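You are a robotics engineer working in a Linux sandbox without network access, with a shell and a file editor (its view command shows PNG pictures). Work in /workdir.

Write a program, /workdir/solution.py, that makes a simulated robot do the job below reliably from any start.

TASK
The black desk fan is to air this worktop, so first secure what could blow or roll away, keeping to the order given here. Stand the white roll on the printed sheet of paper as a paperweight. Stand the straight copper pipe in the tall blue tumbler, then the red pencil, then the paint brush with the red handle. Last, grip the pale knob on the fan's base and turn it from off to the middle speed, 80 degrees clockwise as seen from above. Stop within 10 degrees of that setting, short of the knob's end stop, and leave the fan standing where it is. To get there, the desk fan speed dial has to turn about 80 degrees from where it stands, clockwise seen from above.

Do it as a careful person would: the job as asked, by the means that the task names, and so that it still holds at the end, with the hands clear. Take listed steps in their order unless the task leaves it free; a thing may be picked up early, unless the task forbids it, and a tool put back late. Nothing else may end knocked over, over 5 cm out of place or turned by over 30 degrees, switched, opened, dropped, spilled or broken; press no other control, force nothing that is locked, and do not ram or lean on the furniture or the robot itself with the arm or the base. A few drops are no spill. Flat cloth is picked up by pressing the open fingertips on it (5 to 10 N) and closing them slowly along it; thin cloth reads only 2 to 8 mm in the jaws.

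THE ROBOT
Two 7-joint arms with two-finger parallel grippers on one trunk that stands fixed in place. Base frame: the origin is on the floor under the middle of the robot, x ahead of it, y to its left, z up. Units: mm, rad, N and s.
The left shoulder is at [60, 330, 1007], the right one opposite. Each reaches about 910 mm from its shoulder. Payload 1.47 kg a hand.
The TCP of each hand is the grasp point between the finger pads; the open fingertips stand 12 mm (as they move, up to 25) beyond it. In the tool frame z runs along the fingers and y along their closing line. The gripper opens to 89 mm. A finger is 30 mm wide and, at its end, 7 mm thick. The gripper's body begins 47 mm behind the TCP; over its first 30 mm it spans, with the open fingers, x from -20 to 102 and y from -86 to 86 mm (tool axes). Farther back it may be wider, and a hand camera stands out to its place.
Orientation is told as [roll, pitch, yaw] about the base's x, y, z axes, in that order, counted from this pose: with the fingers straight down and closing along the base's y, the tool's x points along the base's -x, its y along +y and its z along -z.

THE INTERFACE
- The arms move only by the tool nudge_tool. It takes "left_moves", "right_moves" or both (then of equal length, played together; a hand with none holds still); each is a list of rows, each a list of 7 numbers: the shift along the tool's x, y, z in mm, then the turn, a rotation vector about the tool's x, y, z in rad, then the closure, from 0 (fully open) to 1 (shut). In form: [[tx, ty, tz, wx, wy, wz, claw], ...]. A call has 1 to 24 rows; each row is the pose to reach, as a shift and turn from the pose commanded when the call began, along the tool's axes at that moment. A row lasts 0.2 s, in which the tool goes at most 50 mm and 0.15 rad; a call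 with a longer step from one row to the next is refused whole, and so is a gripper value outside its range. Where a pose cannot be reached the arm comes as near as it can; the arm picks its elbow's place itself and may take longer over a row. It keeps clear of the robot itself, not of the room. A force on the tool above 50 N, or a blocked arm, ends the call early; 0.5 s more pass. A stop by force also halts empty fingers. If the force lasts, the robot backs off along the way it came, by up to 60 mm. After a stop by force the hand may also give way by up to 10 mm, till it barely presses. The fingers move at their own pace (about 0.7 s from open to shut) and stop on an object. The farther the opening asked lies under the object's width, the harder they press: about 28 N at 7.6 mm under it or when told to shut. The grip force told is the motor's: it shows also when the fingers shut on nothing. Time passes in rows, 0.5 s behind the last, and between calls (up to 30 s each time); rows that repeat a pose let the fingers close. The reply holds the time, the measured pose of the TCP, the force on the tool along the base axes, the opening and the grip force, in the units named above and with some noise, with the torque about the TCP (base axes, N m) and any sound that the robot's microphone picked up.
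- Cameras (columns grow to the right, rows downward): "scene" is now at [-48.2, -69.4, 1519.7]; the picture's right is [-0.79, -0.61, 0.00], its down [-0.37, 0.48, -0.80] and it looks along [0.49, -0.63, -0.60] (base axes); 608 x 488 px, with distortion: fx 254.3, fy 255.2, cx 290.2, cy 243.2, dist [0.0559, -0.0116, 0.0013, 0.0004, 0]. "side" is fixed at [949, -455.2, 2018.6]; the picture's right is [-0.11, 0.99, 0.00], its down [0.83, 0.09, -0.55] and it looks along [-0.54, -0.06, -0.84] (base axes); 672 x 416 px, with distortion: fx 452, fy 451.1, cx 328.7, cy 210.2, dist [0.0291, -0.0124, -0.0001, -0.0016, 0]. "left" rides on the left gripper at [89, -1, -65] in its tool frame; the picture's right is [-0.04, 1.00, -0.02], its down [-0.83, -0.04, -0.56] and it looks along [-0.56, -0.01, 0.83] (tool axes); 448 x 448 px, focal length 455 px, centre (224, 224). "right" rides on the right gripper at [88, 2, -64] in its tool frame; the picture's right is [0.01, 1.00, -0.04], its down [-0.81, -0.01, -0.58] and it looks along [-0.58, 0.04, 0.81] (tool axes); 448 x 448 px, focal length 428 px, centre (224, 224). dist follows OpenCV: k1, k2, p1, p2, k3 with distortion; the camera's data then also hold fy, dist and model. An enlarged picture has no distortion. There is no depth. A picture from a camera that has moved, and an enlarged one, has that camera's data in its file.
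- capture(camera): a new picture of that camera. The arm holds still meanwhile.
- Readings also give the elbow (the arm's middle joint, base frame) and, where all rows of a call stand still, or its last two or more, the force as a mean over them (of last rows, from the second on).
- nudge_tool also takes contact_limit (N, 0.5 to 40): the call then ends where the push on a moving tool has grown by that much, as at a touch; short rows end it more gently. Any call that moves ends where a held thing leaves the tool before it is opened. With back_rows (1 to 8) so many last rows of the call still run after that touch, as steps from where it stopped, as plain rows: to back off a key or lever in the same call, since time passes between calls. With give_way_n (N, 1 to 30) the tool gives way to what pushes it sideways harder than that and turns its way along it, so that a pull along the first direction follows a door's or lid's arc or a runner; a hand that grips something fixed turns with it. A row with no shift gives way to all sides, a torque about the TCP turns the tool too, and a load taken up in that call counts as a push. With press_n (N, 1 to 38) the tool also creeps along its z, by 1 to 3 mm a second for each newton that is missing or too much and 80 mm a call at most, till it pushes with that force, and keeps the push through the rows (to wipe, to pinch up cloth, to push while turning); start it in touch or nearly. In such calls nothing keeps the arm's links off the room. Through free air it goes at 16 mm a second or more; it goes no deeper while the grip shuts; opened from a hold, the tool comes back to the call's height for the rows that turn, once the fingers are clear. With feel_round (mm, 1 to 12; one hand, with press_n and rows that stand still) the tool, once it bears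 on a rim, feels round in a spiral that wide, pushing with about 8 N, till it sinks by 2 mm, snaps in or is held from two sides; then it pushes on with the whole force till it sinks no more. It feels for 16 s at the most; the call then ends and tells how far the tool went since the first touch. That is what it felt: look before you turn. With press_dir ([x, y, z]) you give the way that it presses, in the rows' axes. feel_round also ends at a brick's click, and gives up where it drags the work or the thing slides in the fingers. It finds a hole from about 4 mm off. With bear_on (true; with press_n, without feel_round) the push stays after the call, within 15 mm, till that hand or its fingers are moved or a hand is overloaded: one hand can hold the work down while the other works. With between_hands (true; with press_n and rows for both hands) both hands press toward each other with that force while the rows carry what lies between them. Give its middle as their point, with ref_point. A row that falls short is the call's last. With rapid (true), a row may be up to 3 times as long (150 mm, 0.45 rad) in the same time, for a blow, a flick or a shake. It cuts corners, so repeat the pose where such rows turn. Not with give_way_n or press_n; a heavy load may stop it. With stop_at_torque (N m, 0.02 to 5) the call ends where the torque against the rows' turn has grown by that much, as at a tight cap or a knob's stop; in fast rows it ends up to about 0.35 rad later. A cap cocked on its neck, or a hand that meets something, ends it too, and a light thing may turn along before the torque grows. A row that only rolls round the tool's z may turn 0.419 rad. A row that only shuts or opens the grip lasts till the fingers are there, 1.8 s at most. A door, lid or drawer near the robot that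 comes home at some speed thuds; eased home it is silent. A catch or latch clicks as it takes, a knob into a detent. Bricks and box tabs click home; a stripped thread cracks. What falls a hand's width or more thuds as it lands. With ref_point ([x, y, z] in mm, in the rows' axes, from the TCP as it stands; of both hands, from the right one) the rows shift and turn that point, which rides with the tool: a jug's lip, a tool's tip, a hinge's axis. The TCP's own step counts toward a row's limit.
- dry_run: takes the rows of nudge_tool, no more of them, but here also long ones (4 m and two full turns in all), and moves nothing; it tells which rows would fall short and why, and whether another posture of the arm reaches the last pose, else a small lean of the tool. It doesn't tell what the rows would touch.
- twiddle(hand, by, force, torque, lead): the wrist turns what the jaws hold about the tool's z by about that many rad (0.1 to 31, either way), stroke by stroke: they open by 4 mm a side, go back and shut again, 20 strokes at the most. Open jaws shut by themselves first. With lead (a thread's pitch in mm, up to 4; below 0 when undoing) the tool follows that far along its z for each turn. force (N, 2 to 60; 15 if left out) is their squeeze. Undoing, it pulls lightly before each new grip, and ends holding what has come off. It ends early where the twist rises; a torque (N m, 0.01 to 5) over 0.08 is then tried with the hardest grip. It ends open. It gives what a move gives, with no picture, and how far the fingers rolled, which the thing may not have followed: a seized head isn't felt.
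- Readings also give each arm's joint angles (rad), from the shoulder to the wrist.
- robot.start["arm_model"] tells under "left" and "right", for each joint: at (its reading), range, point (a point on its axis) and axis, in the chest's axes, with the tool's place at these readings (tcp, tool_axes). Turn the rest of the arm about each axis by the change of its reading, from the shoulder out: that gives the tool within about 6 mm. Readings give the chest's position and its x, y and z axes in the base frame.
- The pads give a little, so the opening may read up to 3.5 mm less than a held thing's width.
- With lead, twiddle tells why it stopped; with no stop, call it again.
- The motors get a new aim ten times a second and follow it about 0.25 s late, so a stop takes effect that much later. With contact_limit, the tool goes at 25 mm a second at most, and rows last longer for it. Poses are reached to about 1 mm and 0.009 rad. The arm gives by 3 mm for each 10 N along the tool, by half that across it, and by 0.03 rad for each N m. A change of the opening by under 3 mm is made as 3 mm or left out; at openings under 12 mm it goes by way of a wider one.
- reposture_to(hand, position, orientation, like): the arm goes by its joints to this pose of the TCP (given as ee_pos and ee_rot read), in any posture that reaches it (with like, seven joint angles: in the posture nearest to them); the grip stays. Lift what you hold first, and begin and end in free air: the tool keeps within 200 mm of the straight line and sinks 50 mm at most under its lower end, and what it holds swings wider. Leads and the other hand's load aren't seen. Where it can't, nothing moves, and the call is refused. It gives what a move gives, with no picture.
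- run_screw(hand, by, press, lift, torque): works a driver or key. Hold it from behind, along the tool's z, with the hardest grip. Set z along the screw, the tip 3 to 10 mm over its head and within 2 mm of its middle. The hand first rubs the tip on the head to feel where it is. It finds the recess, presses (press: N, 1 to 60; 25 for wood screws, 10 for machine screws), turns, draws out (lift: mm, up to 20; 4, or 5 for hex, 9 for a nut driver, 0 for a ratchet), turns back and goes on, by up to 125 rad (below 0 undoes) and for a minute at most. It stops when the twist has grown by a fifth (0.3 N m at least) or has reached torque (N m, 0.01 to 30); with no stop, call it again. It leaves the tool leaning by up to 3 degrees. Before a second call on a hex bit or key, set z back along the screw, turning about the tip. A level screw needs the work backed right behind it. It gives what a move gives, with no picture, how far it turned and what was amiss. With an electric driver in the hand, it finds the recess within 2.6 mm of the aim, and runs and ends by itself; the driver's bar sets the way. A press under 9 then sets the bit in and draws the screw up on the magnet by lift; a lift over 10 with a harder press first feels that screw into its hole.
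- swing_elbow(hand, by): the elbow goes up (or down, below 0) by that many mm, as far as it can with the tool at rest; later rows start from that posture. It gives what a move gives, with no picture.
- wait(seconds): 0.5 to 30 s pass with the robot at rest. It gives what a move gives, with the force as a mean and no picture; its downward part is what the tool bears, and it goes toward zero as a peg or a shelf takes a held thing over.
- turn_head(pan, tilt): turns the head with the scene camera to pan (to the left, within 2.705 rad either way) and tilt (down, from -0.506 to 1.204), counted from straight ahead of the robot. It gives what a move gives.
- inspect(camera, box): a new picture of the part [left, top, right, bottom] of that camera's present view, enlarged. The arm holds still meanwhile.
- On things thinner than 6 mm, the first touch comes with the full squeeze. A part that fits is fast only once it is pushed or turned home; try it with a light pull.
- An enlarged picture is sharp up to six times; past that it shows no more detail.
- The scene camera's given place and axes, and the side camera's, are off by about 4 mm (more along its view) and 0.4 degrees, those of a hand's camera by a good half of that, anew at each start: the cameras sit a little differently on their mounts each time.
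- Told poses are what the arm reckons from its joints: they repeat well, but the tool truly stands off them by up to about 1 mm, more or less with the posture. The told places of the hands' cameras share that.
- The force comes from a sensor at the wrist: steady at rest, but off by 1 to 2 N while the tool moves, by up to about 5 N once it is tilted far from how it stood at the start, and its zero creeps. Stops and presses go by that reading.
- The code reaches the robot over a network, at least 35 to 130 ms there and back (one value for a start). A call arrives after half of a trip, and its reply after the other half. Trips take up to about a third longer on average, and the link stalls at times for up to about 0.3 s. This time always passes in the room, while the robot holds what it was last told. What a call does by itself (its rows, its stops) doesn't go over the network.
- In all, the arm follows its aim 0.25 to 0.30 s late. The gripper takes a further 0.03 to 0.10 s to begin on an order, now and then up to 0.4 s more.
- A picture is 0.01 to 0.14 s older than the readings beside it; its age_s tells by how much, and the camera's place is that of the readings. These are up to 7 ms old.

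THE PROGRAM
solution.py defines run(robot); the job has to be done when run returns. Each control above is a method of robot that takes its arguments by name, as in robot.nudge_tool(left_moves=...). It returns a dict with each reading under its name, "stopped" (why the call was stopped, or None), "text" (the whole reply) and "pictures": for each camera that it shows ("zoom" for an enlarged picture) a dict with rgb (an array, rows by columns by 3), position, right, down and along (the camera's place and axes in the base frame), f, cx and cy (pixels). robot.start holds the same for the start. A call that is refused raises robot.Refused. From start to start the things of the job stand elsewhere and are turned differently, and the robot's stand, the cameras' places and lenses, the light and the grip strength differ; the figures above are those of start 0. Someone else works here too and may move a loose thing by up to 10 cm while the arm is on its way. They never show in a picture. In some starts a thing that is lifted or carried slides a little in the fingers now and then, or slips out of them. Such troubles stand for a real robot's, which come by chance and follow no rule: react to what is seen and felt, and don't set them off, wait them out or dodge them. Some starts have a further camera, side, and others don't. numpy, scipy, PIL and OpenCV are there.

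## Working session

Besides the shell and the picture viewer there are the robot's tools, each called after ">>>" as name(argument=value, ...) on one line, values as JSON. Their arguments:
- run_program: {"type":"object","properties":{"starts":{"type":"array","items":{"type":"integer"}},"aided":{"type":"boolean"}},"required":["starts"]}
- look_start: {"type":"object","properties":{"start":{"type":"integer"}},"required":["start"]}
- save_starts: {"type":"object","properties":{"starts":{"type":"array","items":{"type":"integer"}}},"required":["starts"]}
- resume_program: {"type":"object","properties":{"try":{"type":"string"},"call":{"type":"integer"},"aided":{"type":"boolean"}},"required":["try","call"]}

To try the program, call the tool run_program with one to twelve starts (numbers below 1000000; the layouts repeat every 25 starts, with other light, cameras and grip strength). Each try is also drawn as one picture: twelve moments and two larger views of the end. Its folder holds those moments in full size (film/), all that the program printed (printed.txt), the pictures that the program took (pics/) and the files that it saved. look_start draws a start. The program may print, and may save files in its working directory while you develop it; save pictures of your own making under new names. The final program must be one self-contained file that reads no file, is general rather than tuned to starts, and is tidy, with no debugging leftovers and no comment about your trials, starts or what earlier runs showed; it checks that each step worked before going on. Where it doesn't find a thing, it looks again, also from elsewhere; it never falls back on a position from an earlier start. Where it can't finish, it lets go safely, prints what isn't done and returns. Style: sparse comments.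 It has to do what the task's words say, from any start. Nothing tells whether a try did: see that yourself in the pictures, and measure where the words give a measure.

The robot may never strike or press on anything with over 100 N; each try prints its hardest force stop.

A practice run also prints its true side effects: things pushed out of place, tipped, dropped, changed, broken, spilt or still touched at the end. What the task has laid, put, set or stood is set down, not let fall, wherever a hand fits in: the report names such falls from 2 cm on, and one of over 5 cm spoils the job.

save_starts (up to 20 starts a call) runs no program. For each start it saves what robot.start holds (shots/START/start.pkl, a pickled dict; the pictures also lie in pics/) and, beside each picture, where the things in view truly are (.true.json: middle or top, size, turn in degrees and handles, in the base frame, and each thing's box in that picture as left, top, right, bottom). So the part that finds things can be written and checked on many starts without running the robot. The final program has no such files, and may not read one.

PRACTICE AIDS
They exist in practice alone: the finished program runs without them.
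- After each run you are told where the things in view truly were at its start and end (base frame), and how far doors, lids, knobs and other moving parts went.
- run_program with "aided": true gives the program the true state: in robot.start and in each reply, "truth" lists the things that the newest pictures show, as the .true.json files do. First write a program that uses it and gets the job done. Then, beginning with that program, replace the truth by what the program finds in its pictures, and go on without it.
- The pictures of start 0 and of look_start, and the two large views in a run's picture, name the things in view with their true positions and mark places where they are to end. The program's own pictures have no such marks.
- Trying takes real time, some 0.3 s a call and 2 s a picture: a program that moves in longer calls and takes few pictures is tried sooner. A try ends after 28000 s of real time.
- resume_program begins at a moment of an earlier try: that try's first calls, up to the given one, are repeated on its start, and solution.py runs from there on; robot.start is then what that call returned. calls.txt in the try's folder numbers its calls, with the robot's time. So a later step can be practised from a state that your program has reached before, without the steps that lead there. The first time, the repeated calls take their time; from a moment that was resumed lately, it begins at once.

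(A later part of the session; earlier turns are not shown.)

>>> run_program(starts=[547,548,549,550,551,552,553,554,555,556,557,558])

```text
start 547: the program ran to its end; ended at 504 s after 317 calls; force stops 0; side effects: none; picture: runs/057_start547/film.png
truly, at the start (base frame, mm): masking film roll middle [700.0, -878.0, 952.0], turned -11.0 degrees; delivery note middle [421.0, -1048.0, 905.0], its own corners [[436.0, -920.0, 905.0], [306.0, -992.0, 905.0], [407.0, -1176.0, 905.0], [537.0, -1104.0, 905.0]], 100% lying open; copper pipe offcut middle [303.0, -845.0, 912.0], turned 38.0 degrees; tall tumbler middle [161.0, -881.0, 995.0], turned 134.0 degrees; carpenters pencil middle [420.0, -577.0, 908.0], turned 106.0 degrees; paint brush middle [545.0, -861.0, 913.0], turned 135.0 degrees; desk fan speed dial middle [10.0, -1135.0, 952.0], turned to 0.0 degrees (shut 0.0, open 120.0)
truly, at the end (base frame, mm): masking film roll middle [421.0, -1046.0, 953.0], turned -99.0 degrees; delivery note middle [422.0, -1049.0, 905.0], its own corners [[437.0, -921.0, 905.0], [307.0, -991.0, 905.0], [406.0, -1176.0, 905.0], [536.0, -1107.0, 905.0]], 100% lying open; copper pipe offcut middle [162.0, -872.0, 969.0], turned 115.0 degrees; tall tumbler middle [161.0, -881.0, 995.0], turned 134.0 degrees; carpenters pencil middle [186.0, -879.0, 972.0], turned 4.0 degrees; paint brush middle [164.0, -880.0, 1018.0], turned 54.0 degrees; desk fan speed dial middle [10.0, -1134.0, 952.0], turned to 77.9 degrees (shut 0.0, open 120.0)
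truly, parts that move: desk fan speed dial turns from 0 (shut) to 120 (open) degrees: 0 at the start, 0 to 77.9 on the way, 77.9 at the end; shallow glass cupboard door turns from 0 (shut) to 100 (open) degrees: 18.2 at the start, 18.2 to 18.2 on the way, 18.2 at the end; outer curved door turns from 0 (shut) to 80 (open) degrees: 0 at the start, 0 to 0 on the way, 0 at the end; desk fan vanes turns from 0 (shut) to 180 (open) degrees: 0 at the start, 0 to 98024.6 on the way, 98024.6 at the end

start 548: the program ran to its end; ended at 795 s after 529 calls; force stops 0; side effects: none; picture: runs/057_start548/film.png
truly, at the start (base frame, mm): masking film roll middle [844.0, 366.0, 1004.0], turned -64.0 degrees; delivery note middle [810.0, 21.0, 954.0], its own corners [[724.0, 127.0, 953.0], [682.0, -24.0, 953.0], [896.0, -84.0, 954.0], [939.0, 67.0, 953.0]], 100% lying open; copper pipe offcut middle [685.0, 170.0, 961.0], turned 28.0 degrees; tall tumbler middle [529.0, 50.0, 1049.0], turned -46.0 degrees; carpenters pencil middle [545.0, 254.0, 957.0], turned -134.0 degrees; paint brush middle [777.0, 251.0, 962.0], turned -178.0 degrees; desk fan speed dial middle [586.0, -259.0, 1003.0], turned to 0.0 degrees (shut 0.0, open 120.0); drink shaker lid middle [552.0, 508.0, 1162.0], turned -174.0 degrees; desk fan vanes middle [604.0, -284.0, 1234.0], turned to 0.0 degrees (shut 0.0, open 180.0); drink shaker middle [552.0, 508.0, 1041.0], turned -174.0 degrees
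truly, at the end (base frame, mm): masking film roll middle [811.0, 20.0, 1005.0], turned -154.0 degrees; delivery note middle [811.0, 21.0, 953.0], its own corners [[725.0, 126.0, 953.0], [683.0, -25.0, 953.0], [897.0, -85.0, 954.0], [939.0, 66.0, 953.0]], 100% lying open; copper pipe offcut middle [518.0, 61.0, 1019.0], turned -54.0 degrees; tall tumbler middle [523.0, 59.0, 1049.0], turned -42.0 degrees; carpenters pencil middle [529.0, 84.0, 1024.0], turned -116.0 degrees; paint brush middle [527.0, 54.0, 1073.0], turned -160.0 degrees; desk fan speed dial middle [586.0, -248.0, 1003.0], turned to 76.4 degrees (shut 0.0, open 120.0)
truly, parts that move: desk fan speed dial turns from 0 (shut) to 120 (open) degrees: 0 at the start, 0 to 76.4 on the way, 76.4 at the end; desk fan vanes turns from 0 (shut) to 180 (open) degrees: 0 at the start, 0 to 245223 on the way, 245223 at the end; shallow glass cupboard door turns from 0 (shut) to 100 (open) degrees: 0 at the start, 0 to 0 on the way, 0 at the end

start 549: the program ran to its end; ended at 549 s after 361 calls; force stops 0; side effects: none; picture: runs/057_start549/film.png
truly, at the start (base frame, mm): masking film roll middle [772.0, 350.0, 984.0], turned -109.0 degrees; delivery note middle [801.0, 2.0, 934.0], its own corners [[723.0, 110.0, 934.0], [673.0, -35.0, 934.0], [879.0, -106.0, 934.0], [929.0, 39.0, 934.0]], 100% lying open; copper pipe offcut middle [651.0, 350.0, 941.0], turned -15.0 degrees; tall tumbler middle [496.0, 116.0, 1027.0], turned -169.0 degrees; carpenters pencil middle [482.0, 216.0, 938.0], turned -8.0 degrees; paint brush middle [738.0, 207.0, 943.0], turned 160.0 degrees; desk fan speed dial middle [554.0, -274.0, 983.0], turned to 0.0 degrees (shut 0.0, open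 120.0); desk fan vanes middle [578.0, -291.0, 1209.0], turned to 0.0 degrees (shut 0.0, open 180.0); drink shaker lid middle [638.0, 542.0, 1128.0], turned 127.0 degrees
truly, at the end (base frame, mm): masking film roll middle [800.0, 3.0, 985.0], turned -169.0 degrees; delivery note middle [800.0, 2.0, 934.0], its own corners [[722.0, 110.0, 934.0], [672.0, -35.0, 934.0], [878.0, -106.0, 934.0], [928.0, 39.0, 934.0]], 100% lying open; copper pipe offcut middle [508.0, 103.0, 1001.0], turned 137.0 degrees; tall tumbler middle [496.0, 116.0, 1027.0], turned -169.0 degrees; carpenters pencil middle [487.0, 107.0, 1002.0], turned 75.0 degrees; paint brush middle [497.0, 115.0, 1051.0], turned -81.0 degrees; desk fan speed dial middle [554.0, -274.0, 983.0], turned to 79.8 degrees (shut 0.0, open 120.0)
truly, parts that move: desk fan speed dial turns from 0 (shut) to 120 (open) degrees: 0 at the start, 0 to 79.8 on the way, 79.8 at the end; desk fan vanes turns from 0 (shut) to 180 (open) degrees: 0 at the start, 0 to 74028.5 on the way, 74028.5 at the end; shallow glass cupboard door turns from 0 (shut) to 100 (open) degrees: 0 at the start, 0 to 0 on the way, 0 at the end; outer curved door turns from 0 (shut) to 80 (open) degrees: 0 at the start, 0 to 0 on the way, 0 at the end

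start 550: the program ran to its end; ended at 499 s after 320 calls; force stops 0; side effects: none; picture: runs/057_start550/film.png
truly, at the start (base frame, mm): masking film roll middle [611.0, -704.0, 925.0], turned 55.0 degrees; delivery note middle [476.0, -1012.0, 877.0], its own corners [[488.0, -888.0, 876.0], [363.0, -959.0, 876.0], [464.0, -1137.0, 877.0], [590.0, -1065.0, 876.0]], 100% lying open; copper pipe offcut middle [508.0, -554.0, 883.0], turned 60.0 degrees; tall tumbler middle [284.0, -940.0, 964.0], turned -14.0 degrees; carpenters pencil middle [385.0, -666.0, 880.0], turned 172.0 degrees; paint brush middle [629.0, -831.0, 884.0], turned -39.0 degrees; desk fan speed dial middle [102.0, -1070.0, 922.0], turned to 0.0 degrees (shut 0.0, open 120.0)
truly, at the end (base frame, mm): masking film roll middle [473.0, -1025.0, 925.0], turned -68.0 degrees; delivery note middle [475.0, -1015.0, 877.0], its own corners [[487.0, -890.0, 876.0], [361.0, -962.0, 876.0], [464.0, -1140.0, 877.0], [589.0, -1067.0, 876.0]], 100% lying open; copper pipe offcut middle [282.0, -956.0, 939.0], turned 78.0 degrees; tall tumbler middle [284.0, -940.0, 964.0], turned -14.0 degrees; carpenters pencil middle [268.0, -941.0, 939.0], turned -103.0 degrees; paint brush middle [281.0, -941.0, 987.0], turned -144.0 degrees; desk fan speed dial middle [101.0, -1071.0, 922.0], turned to 81.9 degrees (shut 0.0, open 120.0)
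truly, parts that move: desk fan speed dial turns from 0 (shut) to 120 (open) degrees: 0 at the start, 0 to 81.9 on the way, 81.9 at the end; desk fan vanes turns from 0 (shut) to 180 (open) degrees: 0 at the start, 0 to 101036 on the way, 101036 at the end; shallow glass cupboard door turns from 0 (shut) to 100 (open) degrees: 0 at the start, 0 to 0 on the way, 0 at the end; outer curved door turns from 0 (shut) to 80 (open) degrees: 0 at the start, 0 to 0 on the way, 0 at the end

start 551: the program ran to its end; ended at 645 s after 429 calls; force stops 0; side effects: none; picture: runs/057_start551/film.png
truly, at the start (base frame, mm): masking film roll middle [593.0, 777.0, 983.0], turned 106.0 degrees; delivery note middle [783.0, 496.0, 934.0], its own corners [[652.0, 522.0, 933.0], [715.0, 382.0, 933.0], [914.0, 471.0, 934.0], [851.0, 611.0, 933.0]], 100% lying open; copper pipe offcut middle [311.0, 577.0, 941.0], turned -156.0 degrees; tall tumbler middle [563.0, 253.0, 1027.0], turned -137.0 degrees; carpenters pencil middle [450.0, 435.0, 937.0], turned 83.0 degrees; paint brush middle [609.0, 646.0, 942.0], turned -136.0 degrees; desk fan speed dial middle [811.0, 71.0, 982.0], turned to 0.0 degrees (shut 0.0, open 120.0)
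truly, at the end (base frame, mm): masking film roll middle [783.0, 496.0, 983.0], turned 17.0 degrees; delivery note middle [782.0, 496.0, 934.0], its own corners [[652.0, 522.0, 933.0], [714.0, 382.0, 933.0], [913.0, 470.0, 934.0], [851.0, 610.0, 933.0]], 100% lying open; copper pipe offcut middle [572.0, 268.0, 1000.0], turned -121.0 degrees; tall tumbler middle [563.0, 253.0, 1027.0], turned -137.0 degrees; carpenters pencil middle [576.0, 245.0, 998.0], turned -117.0 degrees; paint brush middle [566.0, 252.0, 1051.0], turned 15.0 degrees; desk fan speed dial middle [811.0, 71.0, 982.0], turned to 80.2 degrees (shut 0.0, open 120.0)
truly, parts that move: desk fan speed dial turns from 0 (shut) to 120 (open) degrees: 0 at the start, 0 to 80.2 on the way, 80.2 at the end; desk fan vanes turns from 0 (shut) to 180 (open) degrees: 0 at the start, 0 to 183124 on the way, 183124 at the end; shallow glass cupboard door turns from 0 (shut) to 100 (open) degrees: 0 at the start, 0 to 0 on the way, 0 at the end

start 552: the program ran to its end; ended at 628 s after 403 calls; force stops 0; side effects: none; picture: runs/057_start552/film.png
truly, at the start (base frame, mm): masking film roll middle [423.0, 774.0, 1000.0], turned -128.0 degrees; delivery note middle [734.0, 540.0, 950.0], its own corners [[600.0, 560.0, 950.0], [670.0, 420.0, 950.0], [869.0, 520.0, 950.0], [798.0, 660.0, 950.0]], 100% lying open; copper pipe offcut middle [477.0, 468.0, 957.0], turned -21.0 degrees; tall tumbler middle [300.0, 536.0, 1045.0], turned -173.0 degrees; carpenters pencil middle [573.0, 563.0, 953.0], turned 38.0 degrees; paint brush middle [534.0, 752.0, 958.0], turned 36.0 degrees; desk fan speed dial middle [769.0, 140.0, 1000.0], turned to 0.0 degrees (shut 0.0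, open 120.0)
truly, at the end (base frame, mm): masking film roll middle [736.0, 541.0, 1001.0], turned 148.0 degrees; delivery note middle [735.0, 539.0, 950.0], its own corners [[600.0, 554.0, 950.0], [676.0, 417.0, 950.0], [870.0, 524.0, 950.0], [795.0, 661.0, 950.0]], 100% lying open; copper pipe offcut middle [286.0, 532.0, 1017.0], turned -113.0 degrees; tall tumbler middle [301.0, 533.0, 1045.0], turned -176.0 degrees; carpenters pencil middle [328.0, 541.0, 1020.0], turned -162.0 degrees; paint brush middle [308.0, 536.0, 1070.0], turned -180.0 degrees; desk fan speed dial middle [769.0, 140.0, 1000.0], turned to 82.2 degrees (shut 0.0, open 120.0)
truly, parts that move: desk fan speed dial turns from 0 (shut) to 120 (open) degrees: 0 at the start, 0 to 82.2 on the way, 82.2 at the end; desk fan vanes turns from 0 (shut) to 180 (open) degrees: 0 at the start, 0 to 176564 on the way, 176564 at the end; shallow glass cupboard door turns from 0 (shut) to 100 (open) degrees: 0 at the start, 0 to 0 on the way, 0 at the end

start 553: the program ran to its end; ended at 645 s after 418 calls; force stops 0; side effects: none; picture: runs/057_start553/film.png
truly, at the start (base frame, mm): masking film roll middle [827.0, 254.0, 907.0], turned 51.0 degrees; delivery note middle [808.0, -92.0, 860.0], its own corners [[734.0, 6.0, 860.0], [690.0, -129.0, 860.0], [882.0, -191.0, 860.0], [926.0, -56.0, 860.0]], 100% lying open; copper pipe offcut middle [570.0, 186.0, 867.0], turned 5.0 degrees; tall tumbler middle [537.0, 96.0, 946.0], turned -163.0 degrees; carpenters pencil middle [488.0, -63.0, 863.0], turned 150.0 degrees; paint brush middle [780.0, 118.0, 868.0], turned -178.0 degrees; desk fan speed dial middle [567.0, -385.0, 905.0], turned to 0.0 degrees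 (shut 0.0, open 120.0); desk fan vanes middle [594.0, -381.0, 1115.0], turned to 0.0 degrees (shut 0.0, open 180.0); drink shaker lid middle [677.0, 337.0, 1048.0], turned 147.0 degrees
truly, at the end (base frame, mm): masking film roll middle [784.0, -85.0, 907.0], turned -9.0 degrees; delivery note middle [808.0, -92.0, 860.0], its own corners [[733.0, 6.0, 860.0], [690.0, -130.0, 860.0], [882.0, -191.0, 860.0], [925.0, -55.0, 860.0]], 100% lying open; copper pipe offcut middle [542.0, 101.0, 921.0], turned 45.0 degrees; tall tumbler middle [537.0, 96.0, 946.0], turned -163.0 degrees; carpenters pencil middle [516.0, 90.0, 924.0], turned -164.0 degrees; paint brush middle [539.0, 82.0, 970.0], turned -54.0 degrees; desk fan speed dial middle [567.0, -385.0, 905.0], turned to 79.0 degrees (shut 0.0, open 120.0)
truly, parts that move: desk fan speed dial turns from 0 (shut) to 120 (open) degrees: 0 at the start, 0 to 79 on the way, 79 at the end; desk fan vanes turns from 0 (shut) to 180 (open) degrees: 0 at the start, 0 to 89355.9 on the way, 89355.9 at the end; shallow glass cupboard door turns from 0 (shut) to 100 (open) degrees: 0 at the start, 0 to 0 on the way, 0 at the end; outer curved door turns from 0 (shut) to 80 (open) degrees: 0 at the start, 0 to 0 on the way, 0 at the end

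start 554: the program ran to its end; ended at 477 s after 305 calls; force stops 0; side effects: none; picture: runs/057_start554/film.png
truly, at the start (base frame, mm): masking film roll middle [871.0, -252.0, 882.0], turned 5.0 degrees; delivery note middle [875.0, -578.0, 838.0], its own corners [[818.0, -473.0, 838.0], [756.0, -596.0, 838.0], [931.0, -684.0, 838.0], [993.0, -560.0, 838.0]], 100% lying open; copper pipe offcut middle [652.0, -345.0, 844.0], turned -63.0 degrees; tall tumbler middle [674.0, -633.0, 921.0], turned 89.0 degrees; carpenters pencil middle [601.0, -456.0, 841.0], turned -109.0 degrees; paint brush middle [890.0, -358.0, 845.0], turned 171.0 degrees; desk fan speed dial middle [602.0, -852.0, 882.0], turned to 0.0 degrees (shut 0.0, open 120.0)
truly, at the end (base frame, mm): masking film roll middle [875.0, -578.0, 882.0], turned -84.0 degrees; delivery note middle [875.0, -578.0, 838.0], its own corners [[819.0, -473.0, 838.0], [756.0, -595.0, 838.0], [930.0, -684.0, 838.0], [993.0, -561.0, 838.0]], 100% lying open; copper pipe offcut middle [688.0, -636.0, 897.0], turned -142.0 degrees; tall tumbler middle [674.0, -634.0, 921.0], turned 90.0 degrees; carpenters pencil middle [674.0, -645.0, 898.0], turned 136.0 degrees; paint brush middle [673.0, -634.0, 943.0], turned -47.0 degrees; desk fan speed dial middle [602.0, -852.0, 882.0], turned to 80.0 degrees (shut 0.0, open 120.0)
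truly, parts that move: desk fan speed dial turns from 0 (shut) to 120 (open) degrees: 0 at the start, 0 to 80 on the way, 80 at the end; desk fan vanes turns from 0 (shut) to 180 (open) degrees: 0 at the start, 0 to 175980 on the way, 175980 at the end; shallow glass cupboard door turns from 0 (shut) to 100 (open) degrees: 0 at the start, 0 to 0 on the way, 0 at the end; outer curved door turns from 0 (shut) to 80 (open) degrees: 15.3 at the start, 15.3 to 15.3 on the way, 15.3 at the end; shallow china cupboard door turns from 0 (shut) to 100 (open) degrees: 18.8 at the start, 18.8 to 18.8 on the way, 18.8 at the end

start 555: the program ran to its end; ended at 489 s after 313 calls; force stops 0; side effects: none; picture: runs/057_start555/film.png
truly, at the start (base frame, mm): masking film roll middle [710.0, 886.0, 922.0], turned 78.0 degrees; delivery note middle [766.0, 554.0, 875.0], its own corners [[686.0, 649.0, 875.0], [650.0, 511.0, 875.0], [845.0, 459.0, 875.0], [882.0, 597.0, 875.0]], 100% lying open; copper pipe offcut middle [535.0, 650.0, 882.0], turned -68.0 degrees; tall tumbler middle [543.0, 513.0, 962.0], turned -176.0 degrees; carpenters pencil middle [442.0, 690.0, 878.0], turned 129.0 degrees; paint brush middle [728.0, 763.0, 883.0], turned -175.0 degrees; desk fan speed dial middle [563.0, 217.0, 921.0], turned to 0.0 degrees (shut 0.0, open 120.0); desk fan vanes middle [585.0, 234.0, 1130.0], turned to 0.0 degrees (shut 0.0, open 180.0)
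truly, at the end (base frame, mm): masking film roll middle [771.0, 574.0, 922.0], turned -11.0 degrees; delivery note middle [766.0, 554.0, 875.0], its own corners [[687.0, 649.0, 875.0], [650.0, 512.0, 875.0], [845.0, 459.0, 875.0], [882.0, 597.0, 875.0]], 100% lying open; copper pipe offcut middle [530.0, 512.0, 935.0], turned 23.0 degrees; tall tumbler middle [533.0, 515.0, 962.0], turned -166.0 degrees; carpenters pencil middle [536.0, 500.0, 940.0], turned 145.0 degrees; paint brush middle [541.0, 514.0, 1022.0], turned -160.0 degrees; desk fan speed dial middle [563.0, 217.0, 921.0], turned to 80.0 degrees (shut 0.0, open 120.0)
truly, parts that move: desk fan speed dial turns from 0 (shut) to 120 (open) degrees: 0 at the start, 0 to 80 on the way, 80 at the end; desk fan vanes turns from 0 (shut) to 180 (open) degrees: 0 at the start, 0 to 89759.1 on the way, 89759.1 at the end; outer curved door turns from 0 (shut) to 80 (open) degrees: 0 at the start, 0 to 0 on the way, 0 at the end; shallow glass cupboard door turns from 0 (shut) to 100 (open) degrees: 19.2 at the start, 19.2 to 19.2 on the way, 19.2 at the end

start 556: the program ran to its end; ended at 875 s after 597 calls; force stops 0; side effects: pencil on the floor; picture: runs/057_start556/film.png
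truly, at the start (base frame, mm): masking film roll middle [692.0, -634.0, 970.0], turned -61.0 degrees; delivery note middle [447.0, -887.0, 922.0], its own corners [[481.0, -759.0, 922.0], [338.0, -813.0, 922.0], [413.0, -1015.0, 922.0], [556.0, -962.0, 922.0]], 100% lying open; copper pipe offcut middle [397.0, -577.0, 929.0], turned -53.0 degrees; tall tumbler middle [260.0, -686.0, 1015.0], turned 4.0 degrees; carpenters pencil middle [428.0, -453.0, 926.0], turned 7.0 degrees; paint brush middle [604.0, -694.0, 931.0], turned -43.0 degrees; desk fan speed dial middle [96.0, -872.0, 971.0], turned to 0.0 degrees (shut 0.0, open 120.0); desk fan vanes middle [94.0, -902.0, 1195.0], turned to 0.0 degrees (shut 0.0, open 180.0); desk fan middle [92.0, -944.0, 1127.0], turned 177.0 degrees
truly, at the end (base frame, mm): masking film roll middle [447.0, -888.0, 971.0], turned 174.0 degrees; delivery note middle [447.0, -887.0, 922.0], its own corners [[480.0, -759.0, 922.0], [337.0, -813.0, 922.0], [413.0, -1015.0, 922.0], [556.0, -962.0, 922.0]], 100% lying open; copper pipe offcut middle [261.0, -704.0, 988.0], turned 103.0 degrees; tall tumbler middle [260.0, -686.0, 1015.0], turned 4.0 degrees; carpenters pencil middle [-12.0, -489.0, -1.0], turned -23.0 degrees; paint brush middle [259.0, -690.0, 1039.0], turned -101.0 degrees; desk fan speed dial middle [95.0, -873.0, 971.0], turned to 82.8 degrees (shut 0.0, open 120.0)
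truly, parts that move: desk fan speed dial turns from 0 (shut) to 120 (open) degrees: 0 at the start, 0 to 82.8 on the way, 82.8 at the end; desk fan vanes turns from 0 (shut) to 180 (open) degrees: 0 at the start, 0 to 134299 on the way, 134299 at the end

start 557: the program ran to its end; ended at 537 s after 342 calls; force stops 0; side effects: none; picture: runs/057_start557/film.png
truly, at the start (base frame, mm): masking film roll middle [746.0, 867.0, 878.0], turned 150.0 degrees; delivery note middle [768.0, 580.0, 835.0], its own corners [[693.0, 671.0, 835.0], [657.0, 540.0, 835.0], [844.0, 488.0, 835.0], [880.0, 620.0, 835.0]], 100% lying open; copper pipe offcut middle [460.0, 867.0, 842.0], turned 100.0 degrees; tall tumbler middle [464.0, 697.0, 918.0], turned -174.0 degrees; carpenters pencil middle [526.0, 577.0, 838.0], turned 1.0 degrees; paint brush middle [740.0, 783.0, 843.0], turned -180.0 degrees; desk fan speed dial middle [544.0, 266.0, 879.0], turned to 0.0 degrees (shut 0.0, open 120.0); desk fan vanes middle [569.0, 274.0, 1079.0], turned to 0.0 degrees (shut 0.0, open 180.0); desk fan middle [605.0, 285.0, 1019.0], turned -73.0 degrees
truly, at the end (base frame, mm): masking film roll middle [769.0, 578.0, 878.0], turned 88.0 degrees; delivery note middle [768.0, 579.0, 835.0], its own corners [[693.0, 671.0, 835.0], [657.0, 540.0, 835.0], [843.0, 488.0, 835.0], [880.0, 619.0, 835.0]], 100% lying open; copper pipe offcut middle [455.0, 701.0, 894.0], turned -52.0 degrees; tall tumbler middle [464.0, 697.0, 918.0], turned -174.0 degrees; carpenters pencil middle [458.0, 684.0, 893.0], turned -23.0 degrees; paint brush middle [462.0, 696.0, 939.0], turned 177.0 degrees; desk fan speed dial middle [544.0, 266.0, 879.0], turned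 to 80.0 degrees (shut 0.0, open 120.0)
truly, parts that move: desk fan speed dial turns from 0 (shut) to 120 (open) degrees: 0 at the start, 0 to 80 on the way, 80 at the end; desk fan vanes turns from 0 (shut) to 180 (open) degrees: 0 at the start, 0 to 82807.1 on the way, 82807.1 at the end; shallow china cupboard door turns from 0 (shut) to 100 (open) degrees: 0 at the start, 0 to 0 on the way, 0 at the end; shallow glass cupboard door turns from 0 (shut) to 100 (open) degrees: 0 at the start, 0 to 0 on the way, 0 at the end; outer curved door turns from 0 (shut) to 80 (open) degrees: 0 at the start, 0 to 0 on the way, 0 at the end

start 558: the program ran to its end; ended at 772 s after 492 calls; force stops 0; side effects: none; picture: runs/057_start558/film.png
truly, at the start (base frame, mm): masking film roll middle [768.0, 848.0, 944.0], turned -151.0 degrees; delivery note middle [778.0, 519.0, 897.0], its own corners [[697.0, 619.0, 897.0], [657.0, 476.0, 897.0], [859.0, 419.0, 897.0], [899.0, 561.0, 897.0]], 100% lying open; copper pipe offcut middle [674.0, 634.0, 904.0], turned 11.0 degrees; tall tumbler middle [540.0, 832.0, 987.0], turned -95.0 degrees; carpenters pencil middle [477.0, 877.0, 900.0], turned 87.0 degrees; paint brush middle [740.0, 739.0, 905.0], turned -176.0 degrees; desk fan speed dial middle [539.0, 193.0, 944.0], turned to 0.0 degrees (shut 0.0, open 120.0); desk fan vanes middle [565.0, 204.0, 1162.0], turned to 0.0 degrees (shut 0.0, open 180.0); desk fan middle [604.0, 220.0, 1096.0], turned -68.0 degrees
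truly, at the end (base frame, mm): masking film roll middle [778.0, 519.0, 944.0], turned 118.0 degrees; delivery note middle [779.0, 519.0, 897.0], its own corners [[699.0, 619.0, 897.0], [657.0, 477.0, 897.0], [859.0, 418.0, 897.0], [900.0, 560.0, 897.0]], 100% lying open; copper pipe offcut middle [548.0, 848.0, 961.0], turned -111.0 degrees; tall tumbler middle [540.0, 832.0, 987.0], turned -95.0 degrees; carpenters pencil middle [513.0, 825.0, 964.0], turned -159.0 degrees; paint brush middle [540.0, 836.0, 1010.0], turned 67.0 degrees; desk fan speed dial middle [539.0, 193.0, 944.0], turned to 79.9 degrees (shut 0.0, open 120.0)
truly, parts that move: desk fan speed dial turns from 0 (shut) to 120 (open) degrees: 0 at the start, 0 to 79.9 on the way, 79.9 at the end; desk fan vanes turns from 0 (shut) to 180 (open) degrees: 0 at the start, 0 to 70558.9 on the way, 70558.9 at the end; shallow glass cupboard door turns from 0 (shut) to 100 (open) degrees: 19.7 at the start, 19.7 to 19.7 on the way, 19.7 at the end
```

```bash
cd /workdir; ls runs/057_start556 runs/057_start556/pics | head -150; cat runs/057_start556/printed.txt; head -c 1500 runs/057_start556/calls.txt
```

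```text
runs/057_start556:
calls.txt
film
film.png
pics
printed.txt
solution.py

runs/057_start556/pics:
000_left.json
000_left.png
000_right.json
000_right.png
000_scene.json
000_scene.png
000_side.json
000_side.png
036_right.json
036_right.png
038_right.json
038_right.png
040_right.json
040_right.png
044_right.json
044_right.png
046_right.json
046_right.png
048_right.json
048_right.png
052_right.json
052_right.png
054_right.json
054_right.png
056_right.json
056_right.png
060_right.json
060_right.png
062_right.json
062_right.png
064_right.json
064_right.png
075_left.json
075_left.png
078_left.json
078_left.png
080_left.json
080_left.png
135_right.json
135_right.png
144_right.json
144_right.png
153_right.json
153_right.png
161_right.json
161_right.png
163_right.json
163_right.png
183_right.json
183_right.png
188_right.json
188_right.png
196_right.json
196_right.png
200_right.json
200_right.png
203_right.json
203_right.png
210_right.json
210_right.png
212_right.json
212_right.png
234_right.json
234_right.png
240_right.json
240_right.png
242_right.json
242_right.png
244_right.json
244_right.png
250_right.json
250_right.png
252_right.json
252_right.png
264_right.json
264_right.png
267_right.json
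267_right.png
272_right.json
272_right.png
275_right.json
275_right.png
278_right.json
278_right.png
281_right.json
281_right.png
286_right.json
286_right.png
292_right.json
292_right.png
296_right.json
296_right.png
302_right.json
302_right.png
307_right.json
307_right.png
318_right.json
318_right.png
325_right.json
325_right.png
332_right.json
332_right.png
337_right.json
337_right.png
346_right.json
346_right.png
352_right.json
352_right.png
369_right.json
369_right.png
390_right.json
390_right.png
399_left.json
399_left.png
407_right.json
407_right.png
411_right.json
411_right.png
418_right.json
418_right.png
428_right.json
428_right.png
432_right.json
432_right.png
450_right.json
450_right.png
454_right.json
454_right.png
467_right.json
467_right.png
471_right.json
471_right.png
488_right.json
488_right.png
490_right.json
490_right.png
501_right.json
501_right.png
507_right.json
507_right.png
513_right.json
1 1.0 s reposture_to
2 2.0 s reposture_to
3 3.0 s reposture_to
4 3.9 s reposture_to
5 4.9 s reposture_to
6 5.8 s reposture_to
7 7.0 s reposture_to
8 8.1 s reposture_to
9 9.3 s reposture_to
10 11.6 s reposture_to
11 13.6 s reposture_to
12 14.7 s reposture_to
13 15.7 s reposture_to
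14 16.7 s reposture_to
15 17.8 s reposture_to
16 19.3 s reposture_to
17 20.5 s reposture_to
18 21.7 s reposture_to
19 22.9 s reposture_to
20 24.1 s reposture_to
21 25.3 s reposture_to
22 26.6 s reposture_to
23 27.6 s reposture_to
24 28.7 s reposture_to
25 29.7 s reposture_to
26 30.9 s reposture_to
27 31.9 s reposture_to
28 33.0 s reposture_to
29 34.2 s reposture_to
30 34.4 s capture
31 35.7 s nudge_tool
32 35.8 s capture
33 37.1 s nudge_tool
34 37.2 s capture
35 38.5 s reposture_to
36 39.6 s reposture_to
37 39.7 s capture
38 41.8 s nudge_tool
39 41.9 s capture
40 43.2 s nudge_tool
41 43.3 s capture
42 44.6 s reposture_to
43 46.4 s reposture_to
44 46.6 s capture
45 47.8 s nudge_tool
46 48.0 s capture
47 49.2 s nudge_tool
48 49.4 s capture
49 50.9 s reposture_to
50 52.2 s reposture_to
51 52.3 s capture
52 53.6 s nudge_tool
53 53.7 s capture
54 55.1 s nudge_tool
55 55.3 s capture
56 68.3 s reposture_to
57 69.5 s reposture_to
58 71.5 s reposture_to
59 72.8 s reposture_to
60 74.0 s reposture_to
61 76.0 s reposture_to
62 77.2 s reposture_to
63 78.5 s reposture_to
64 78.6 s capture
65 80.3 s nudge_tool
66 80.4 s capture
67 81.9 s nudge_tool
68 82.0 s capture
69 90.8 s reposture_to
70 92.0 s reposture_to
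71 
```

View /workdir/runs/057_start556/film.png

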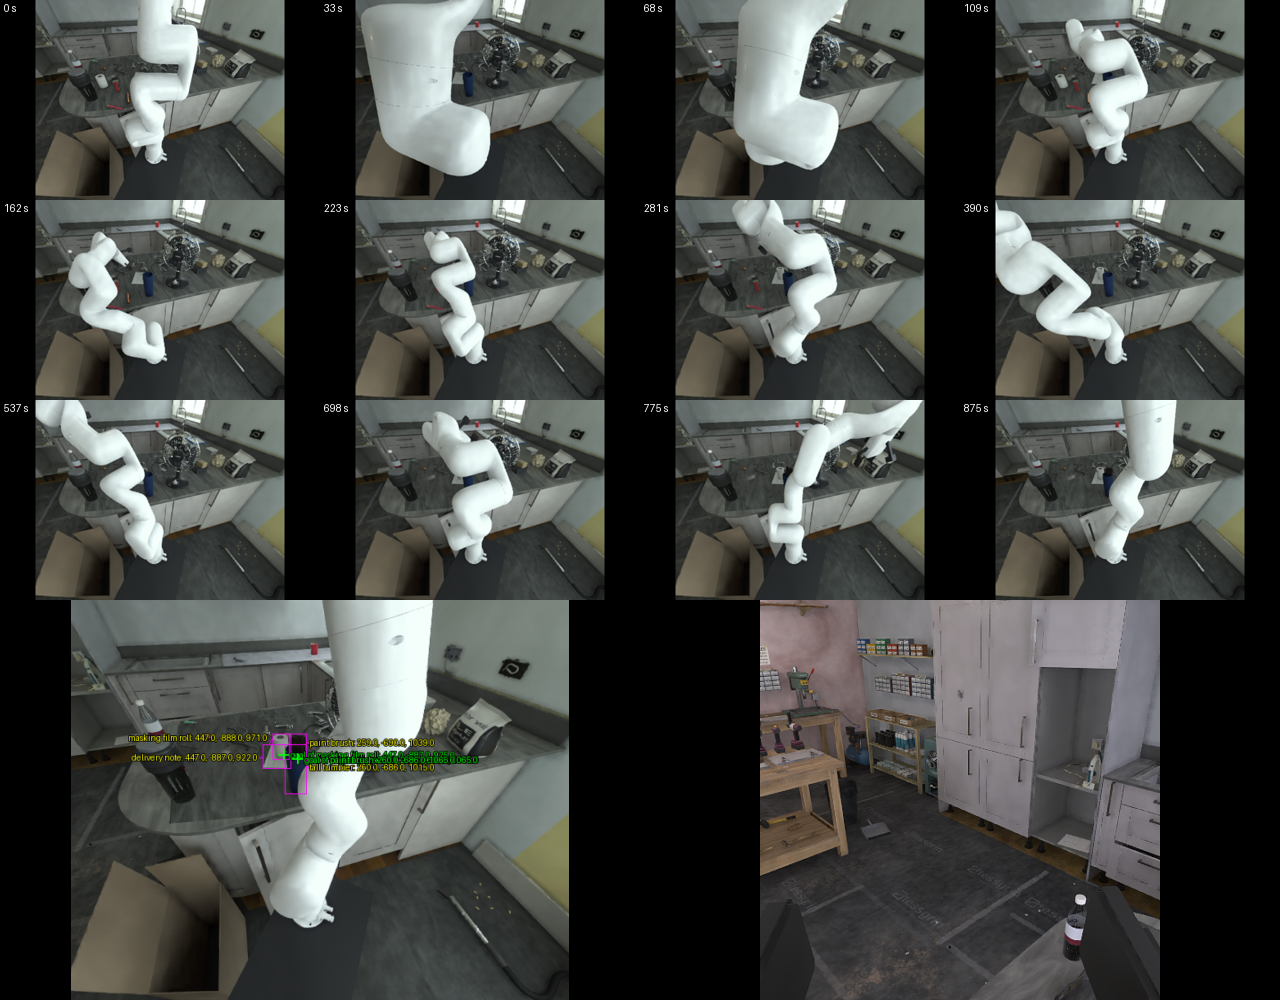

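View /workdir/runs/057_start555/film.png

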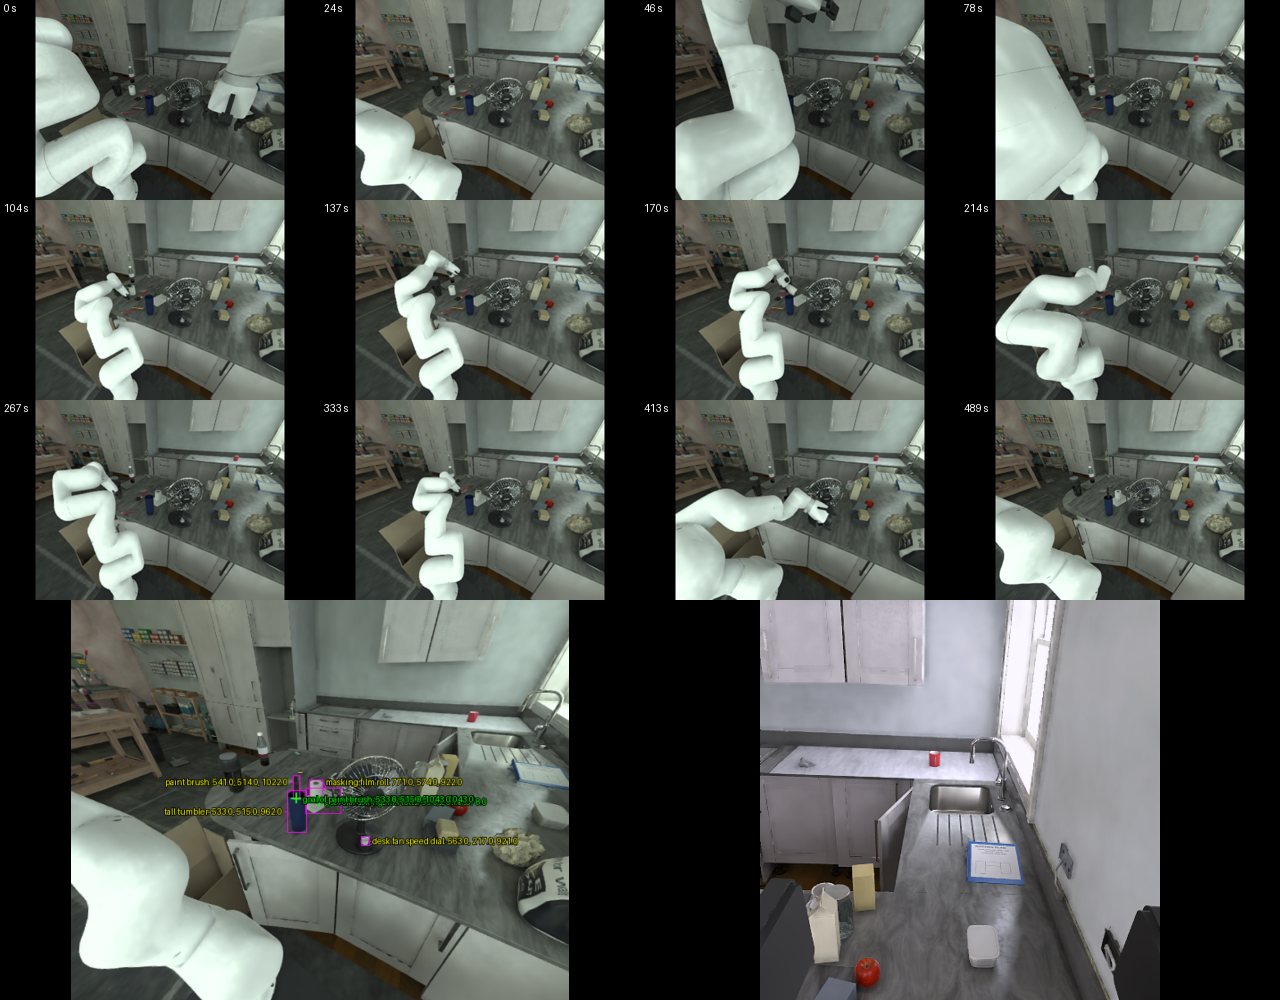

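```bash
cd /workdir && sed -n 228,290p runs/057_start556/calls.txt; cat dev/mos.py; cd runs/057_start556/pics; python ../../../dev/mos.py /tmp/m.png 5 300 234_right.png 240_right.png 242_right.png 244_right.png 250_right.png 252_right.png 264_right.png 267_right.png 272_right.png 275_right.png; for f in 234 240 242 244 250 252 264 267 272; do python -c "
import json;d=json.load(open('${f}_right.json'));print($f,d.get('position'),d.get('along'))"; done
```

```text
228 342.2 s nudge_tool
229 342.4 s capture
230 344.9 s reposture_to
231 346.0 s reposture_to
232 346.1 s capture
233 349.2 s reposture_to
234 351.1 s reposture_to
235 352.9 s reposture_to
236 353.1 s capture
237 355.7 s reposture_to
238 357.8 s reposture_to
239 357.9 s capture
240 360.5 s reposture_to
241 361.7 s reposture_to
242 361.9 s capture
243 364.4 s reposture_to
244 365.6 s reposture_to
245 365.7 s capture
246 367.5 s reposture_to
247 369.5 s reposture_to
248 370.7 s reposture_to
249 370.8 s capture
250 373.3 s reposture_to
251 374.5 s reposture_to
252 375.8 s reposture_to
253 377.0 s reposture_to
254 378.2 s reposture_to
255 378.3 s capture
256 380.0 s reposture_to
257 381.4 s reposture_to
258 382.5 s reposture_to
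259 382.6 s capture
260 384.6 s reposture_to
261 386.6 s reposture_to
262 387.8 s reposture_to
263 389.7 s reposture_to
264 389.9 s capture
265 392.2 s reposture_to
266 393.6 s reposture_to
267 394.7 s reposture_to
268 396.7 s reposture_to
269 396.8 s capture
270 398.9 s reposture_to
271 400.1 s reposture_to
272 401.2 s reposture_to
273 402.4 s reposture_to
274 404.6 s reposture_to
275 406.1 s reposture_to
276 407.5 s reposture_to
277 409.0 s reposture_to
278 410.5 s reposture_to
279 410.6 s capture
280 413.5 s reposture_to
281 415.1 s reposture_to
282 416.6 s reposture_to
283 418.1 s reposture_to
284 419.5 s reposture_to
285 421.0 s reposture_to
286 421.1 s capture
287 423.1 s reposture_to
288 424.4 s reposture_to
289 425.8 s reposture_to
290 427.0 s reposture_to
import sys
from PIL import Image, ImageDraw
out=sys.argv[1]; cols=int(sys.argv[2]); cell=int(sys.argv[3]); fs=sys.argv[4:]
ims=[Image.open(f).convert('RGB') for f in fs]
ims=[im.resize((round(im.width*cell/max(im.size)),round(im.height*cell/max(im.size))),Image.LANCZOS) for im in ims]
h=max(i.height for i in ims); w=max(i.width for i in ims)
W=Image.new('RGB',(cols*w,((len(ims)+cols-1)//cols)*h))
for i,im in enumerate(ims):
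    ImageDraw.Draw(im).text((3,3),'/'.join(fs[i].split('/')[-3:]).replace('pics/',''),fill=(255,255,0))
    W.paste(im,((i%cols)*w,(i//cols)*h))
W.save(out)
234 [279.8, -574.2, 1078.8] [-0.1307, -0.9794, -0.1539]
240 [262.3, -696.9, 1344.8] [-0.0072, 0.0346, -0.9994]
242 [262.2, -697.0, 1344.8] [-0.0067, 0.0351, -0.9994]
244 [490.0, -510.4, 1253.7] [-0.1954, 0.1663, -0.9665]
250 [376.4, -459.8, 1177.5] [0.0107, -0.0422, -0.999]
252 [413.3, -454.2, 1113.3] [0.0086, -0.0393, -0.9992]
264 [253.5, -676.6, 1345.0] [0.021, -0.029, -0.9994]
267 [466.2, -580.3, 1253.9] [-0.1981, 0.1668, -0.9658]
272 [355.4, -447.4, 1254.2] [0.1297, -0.2233, -0.9661]
```

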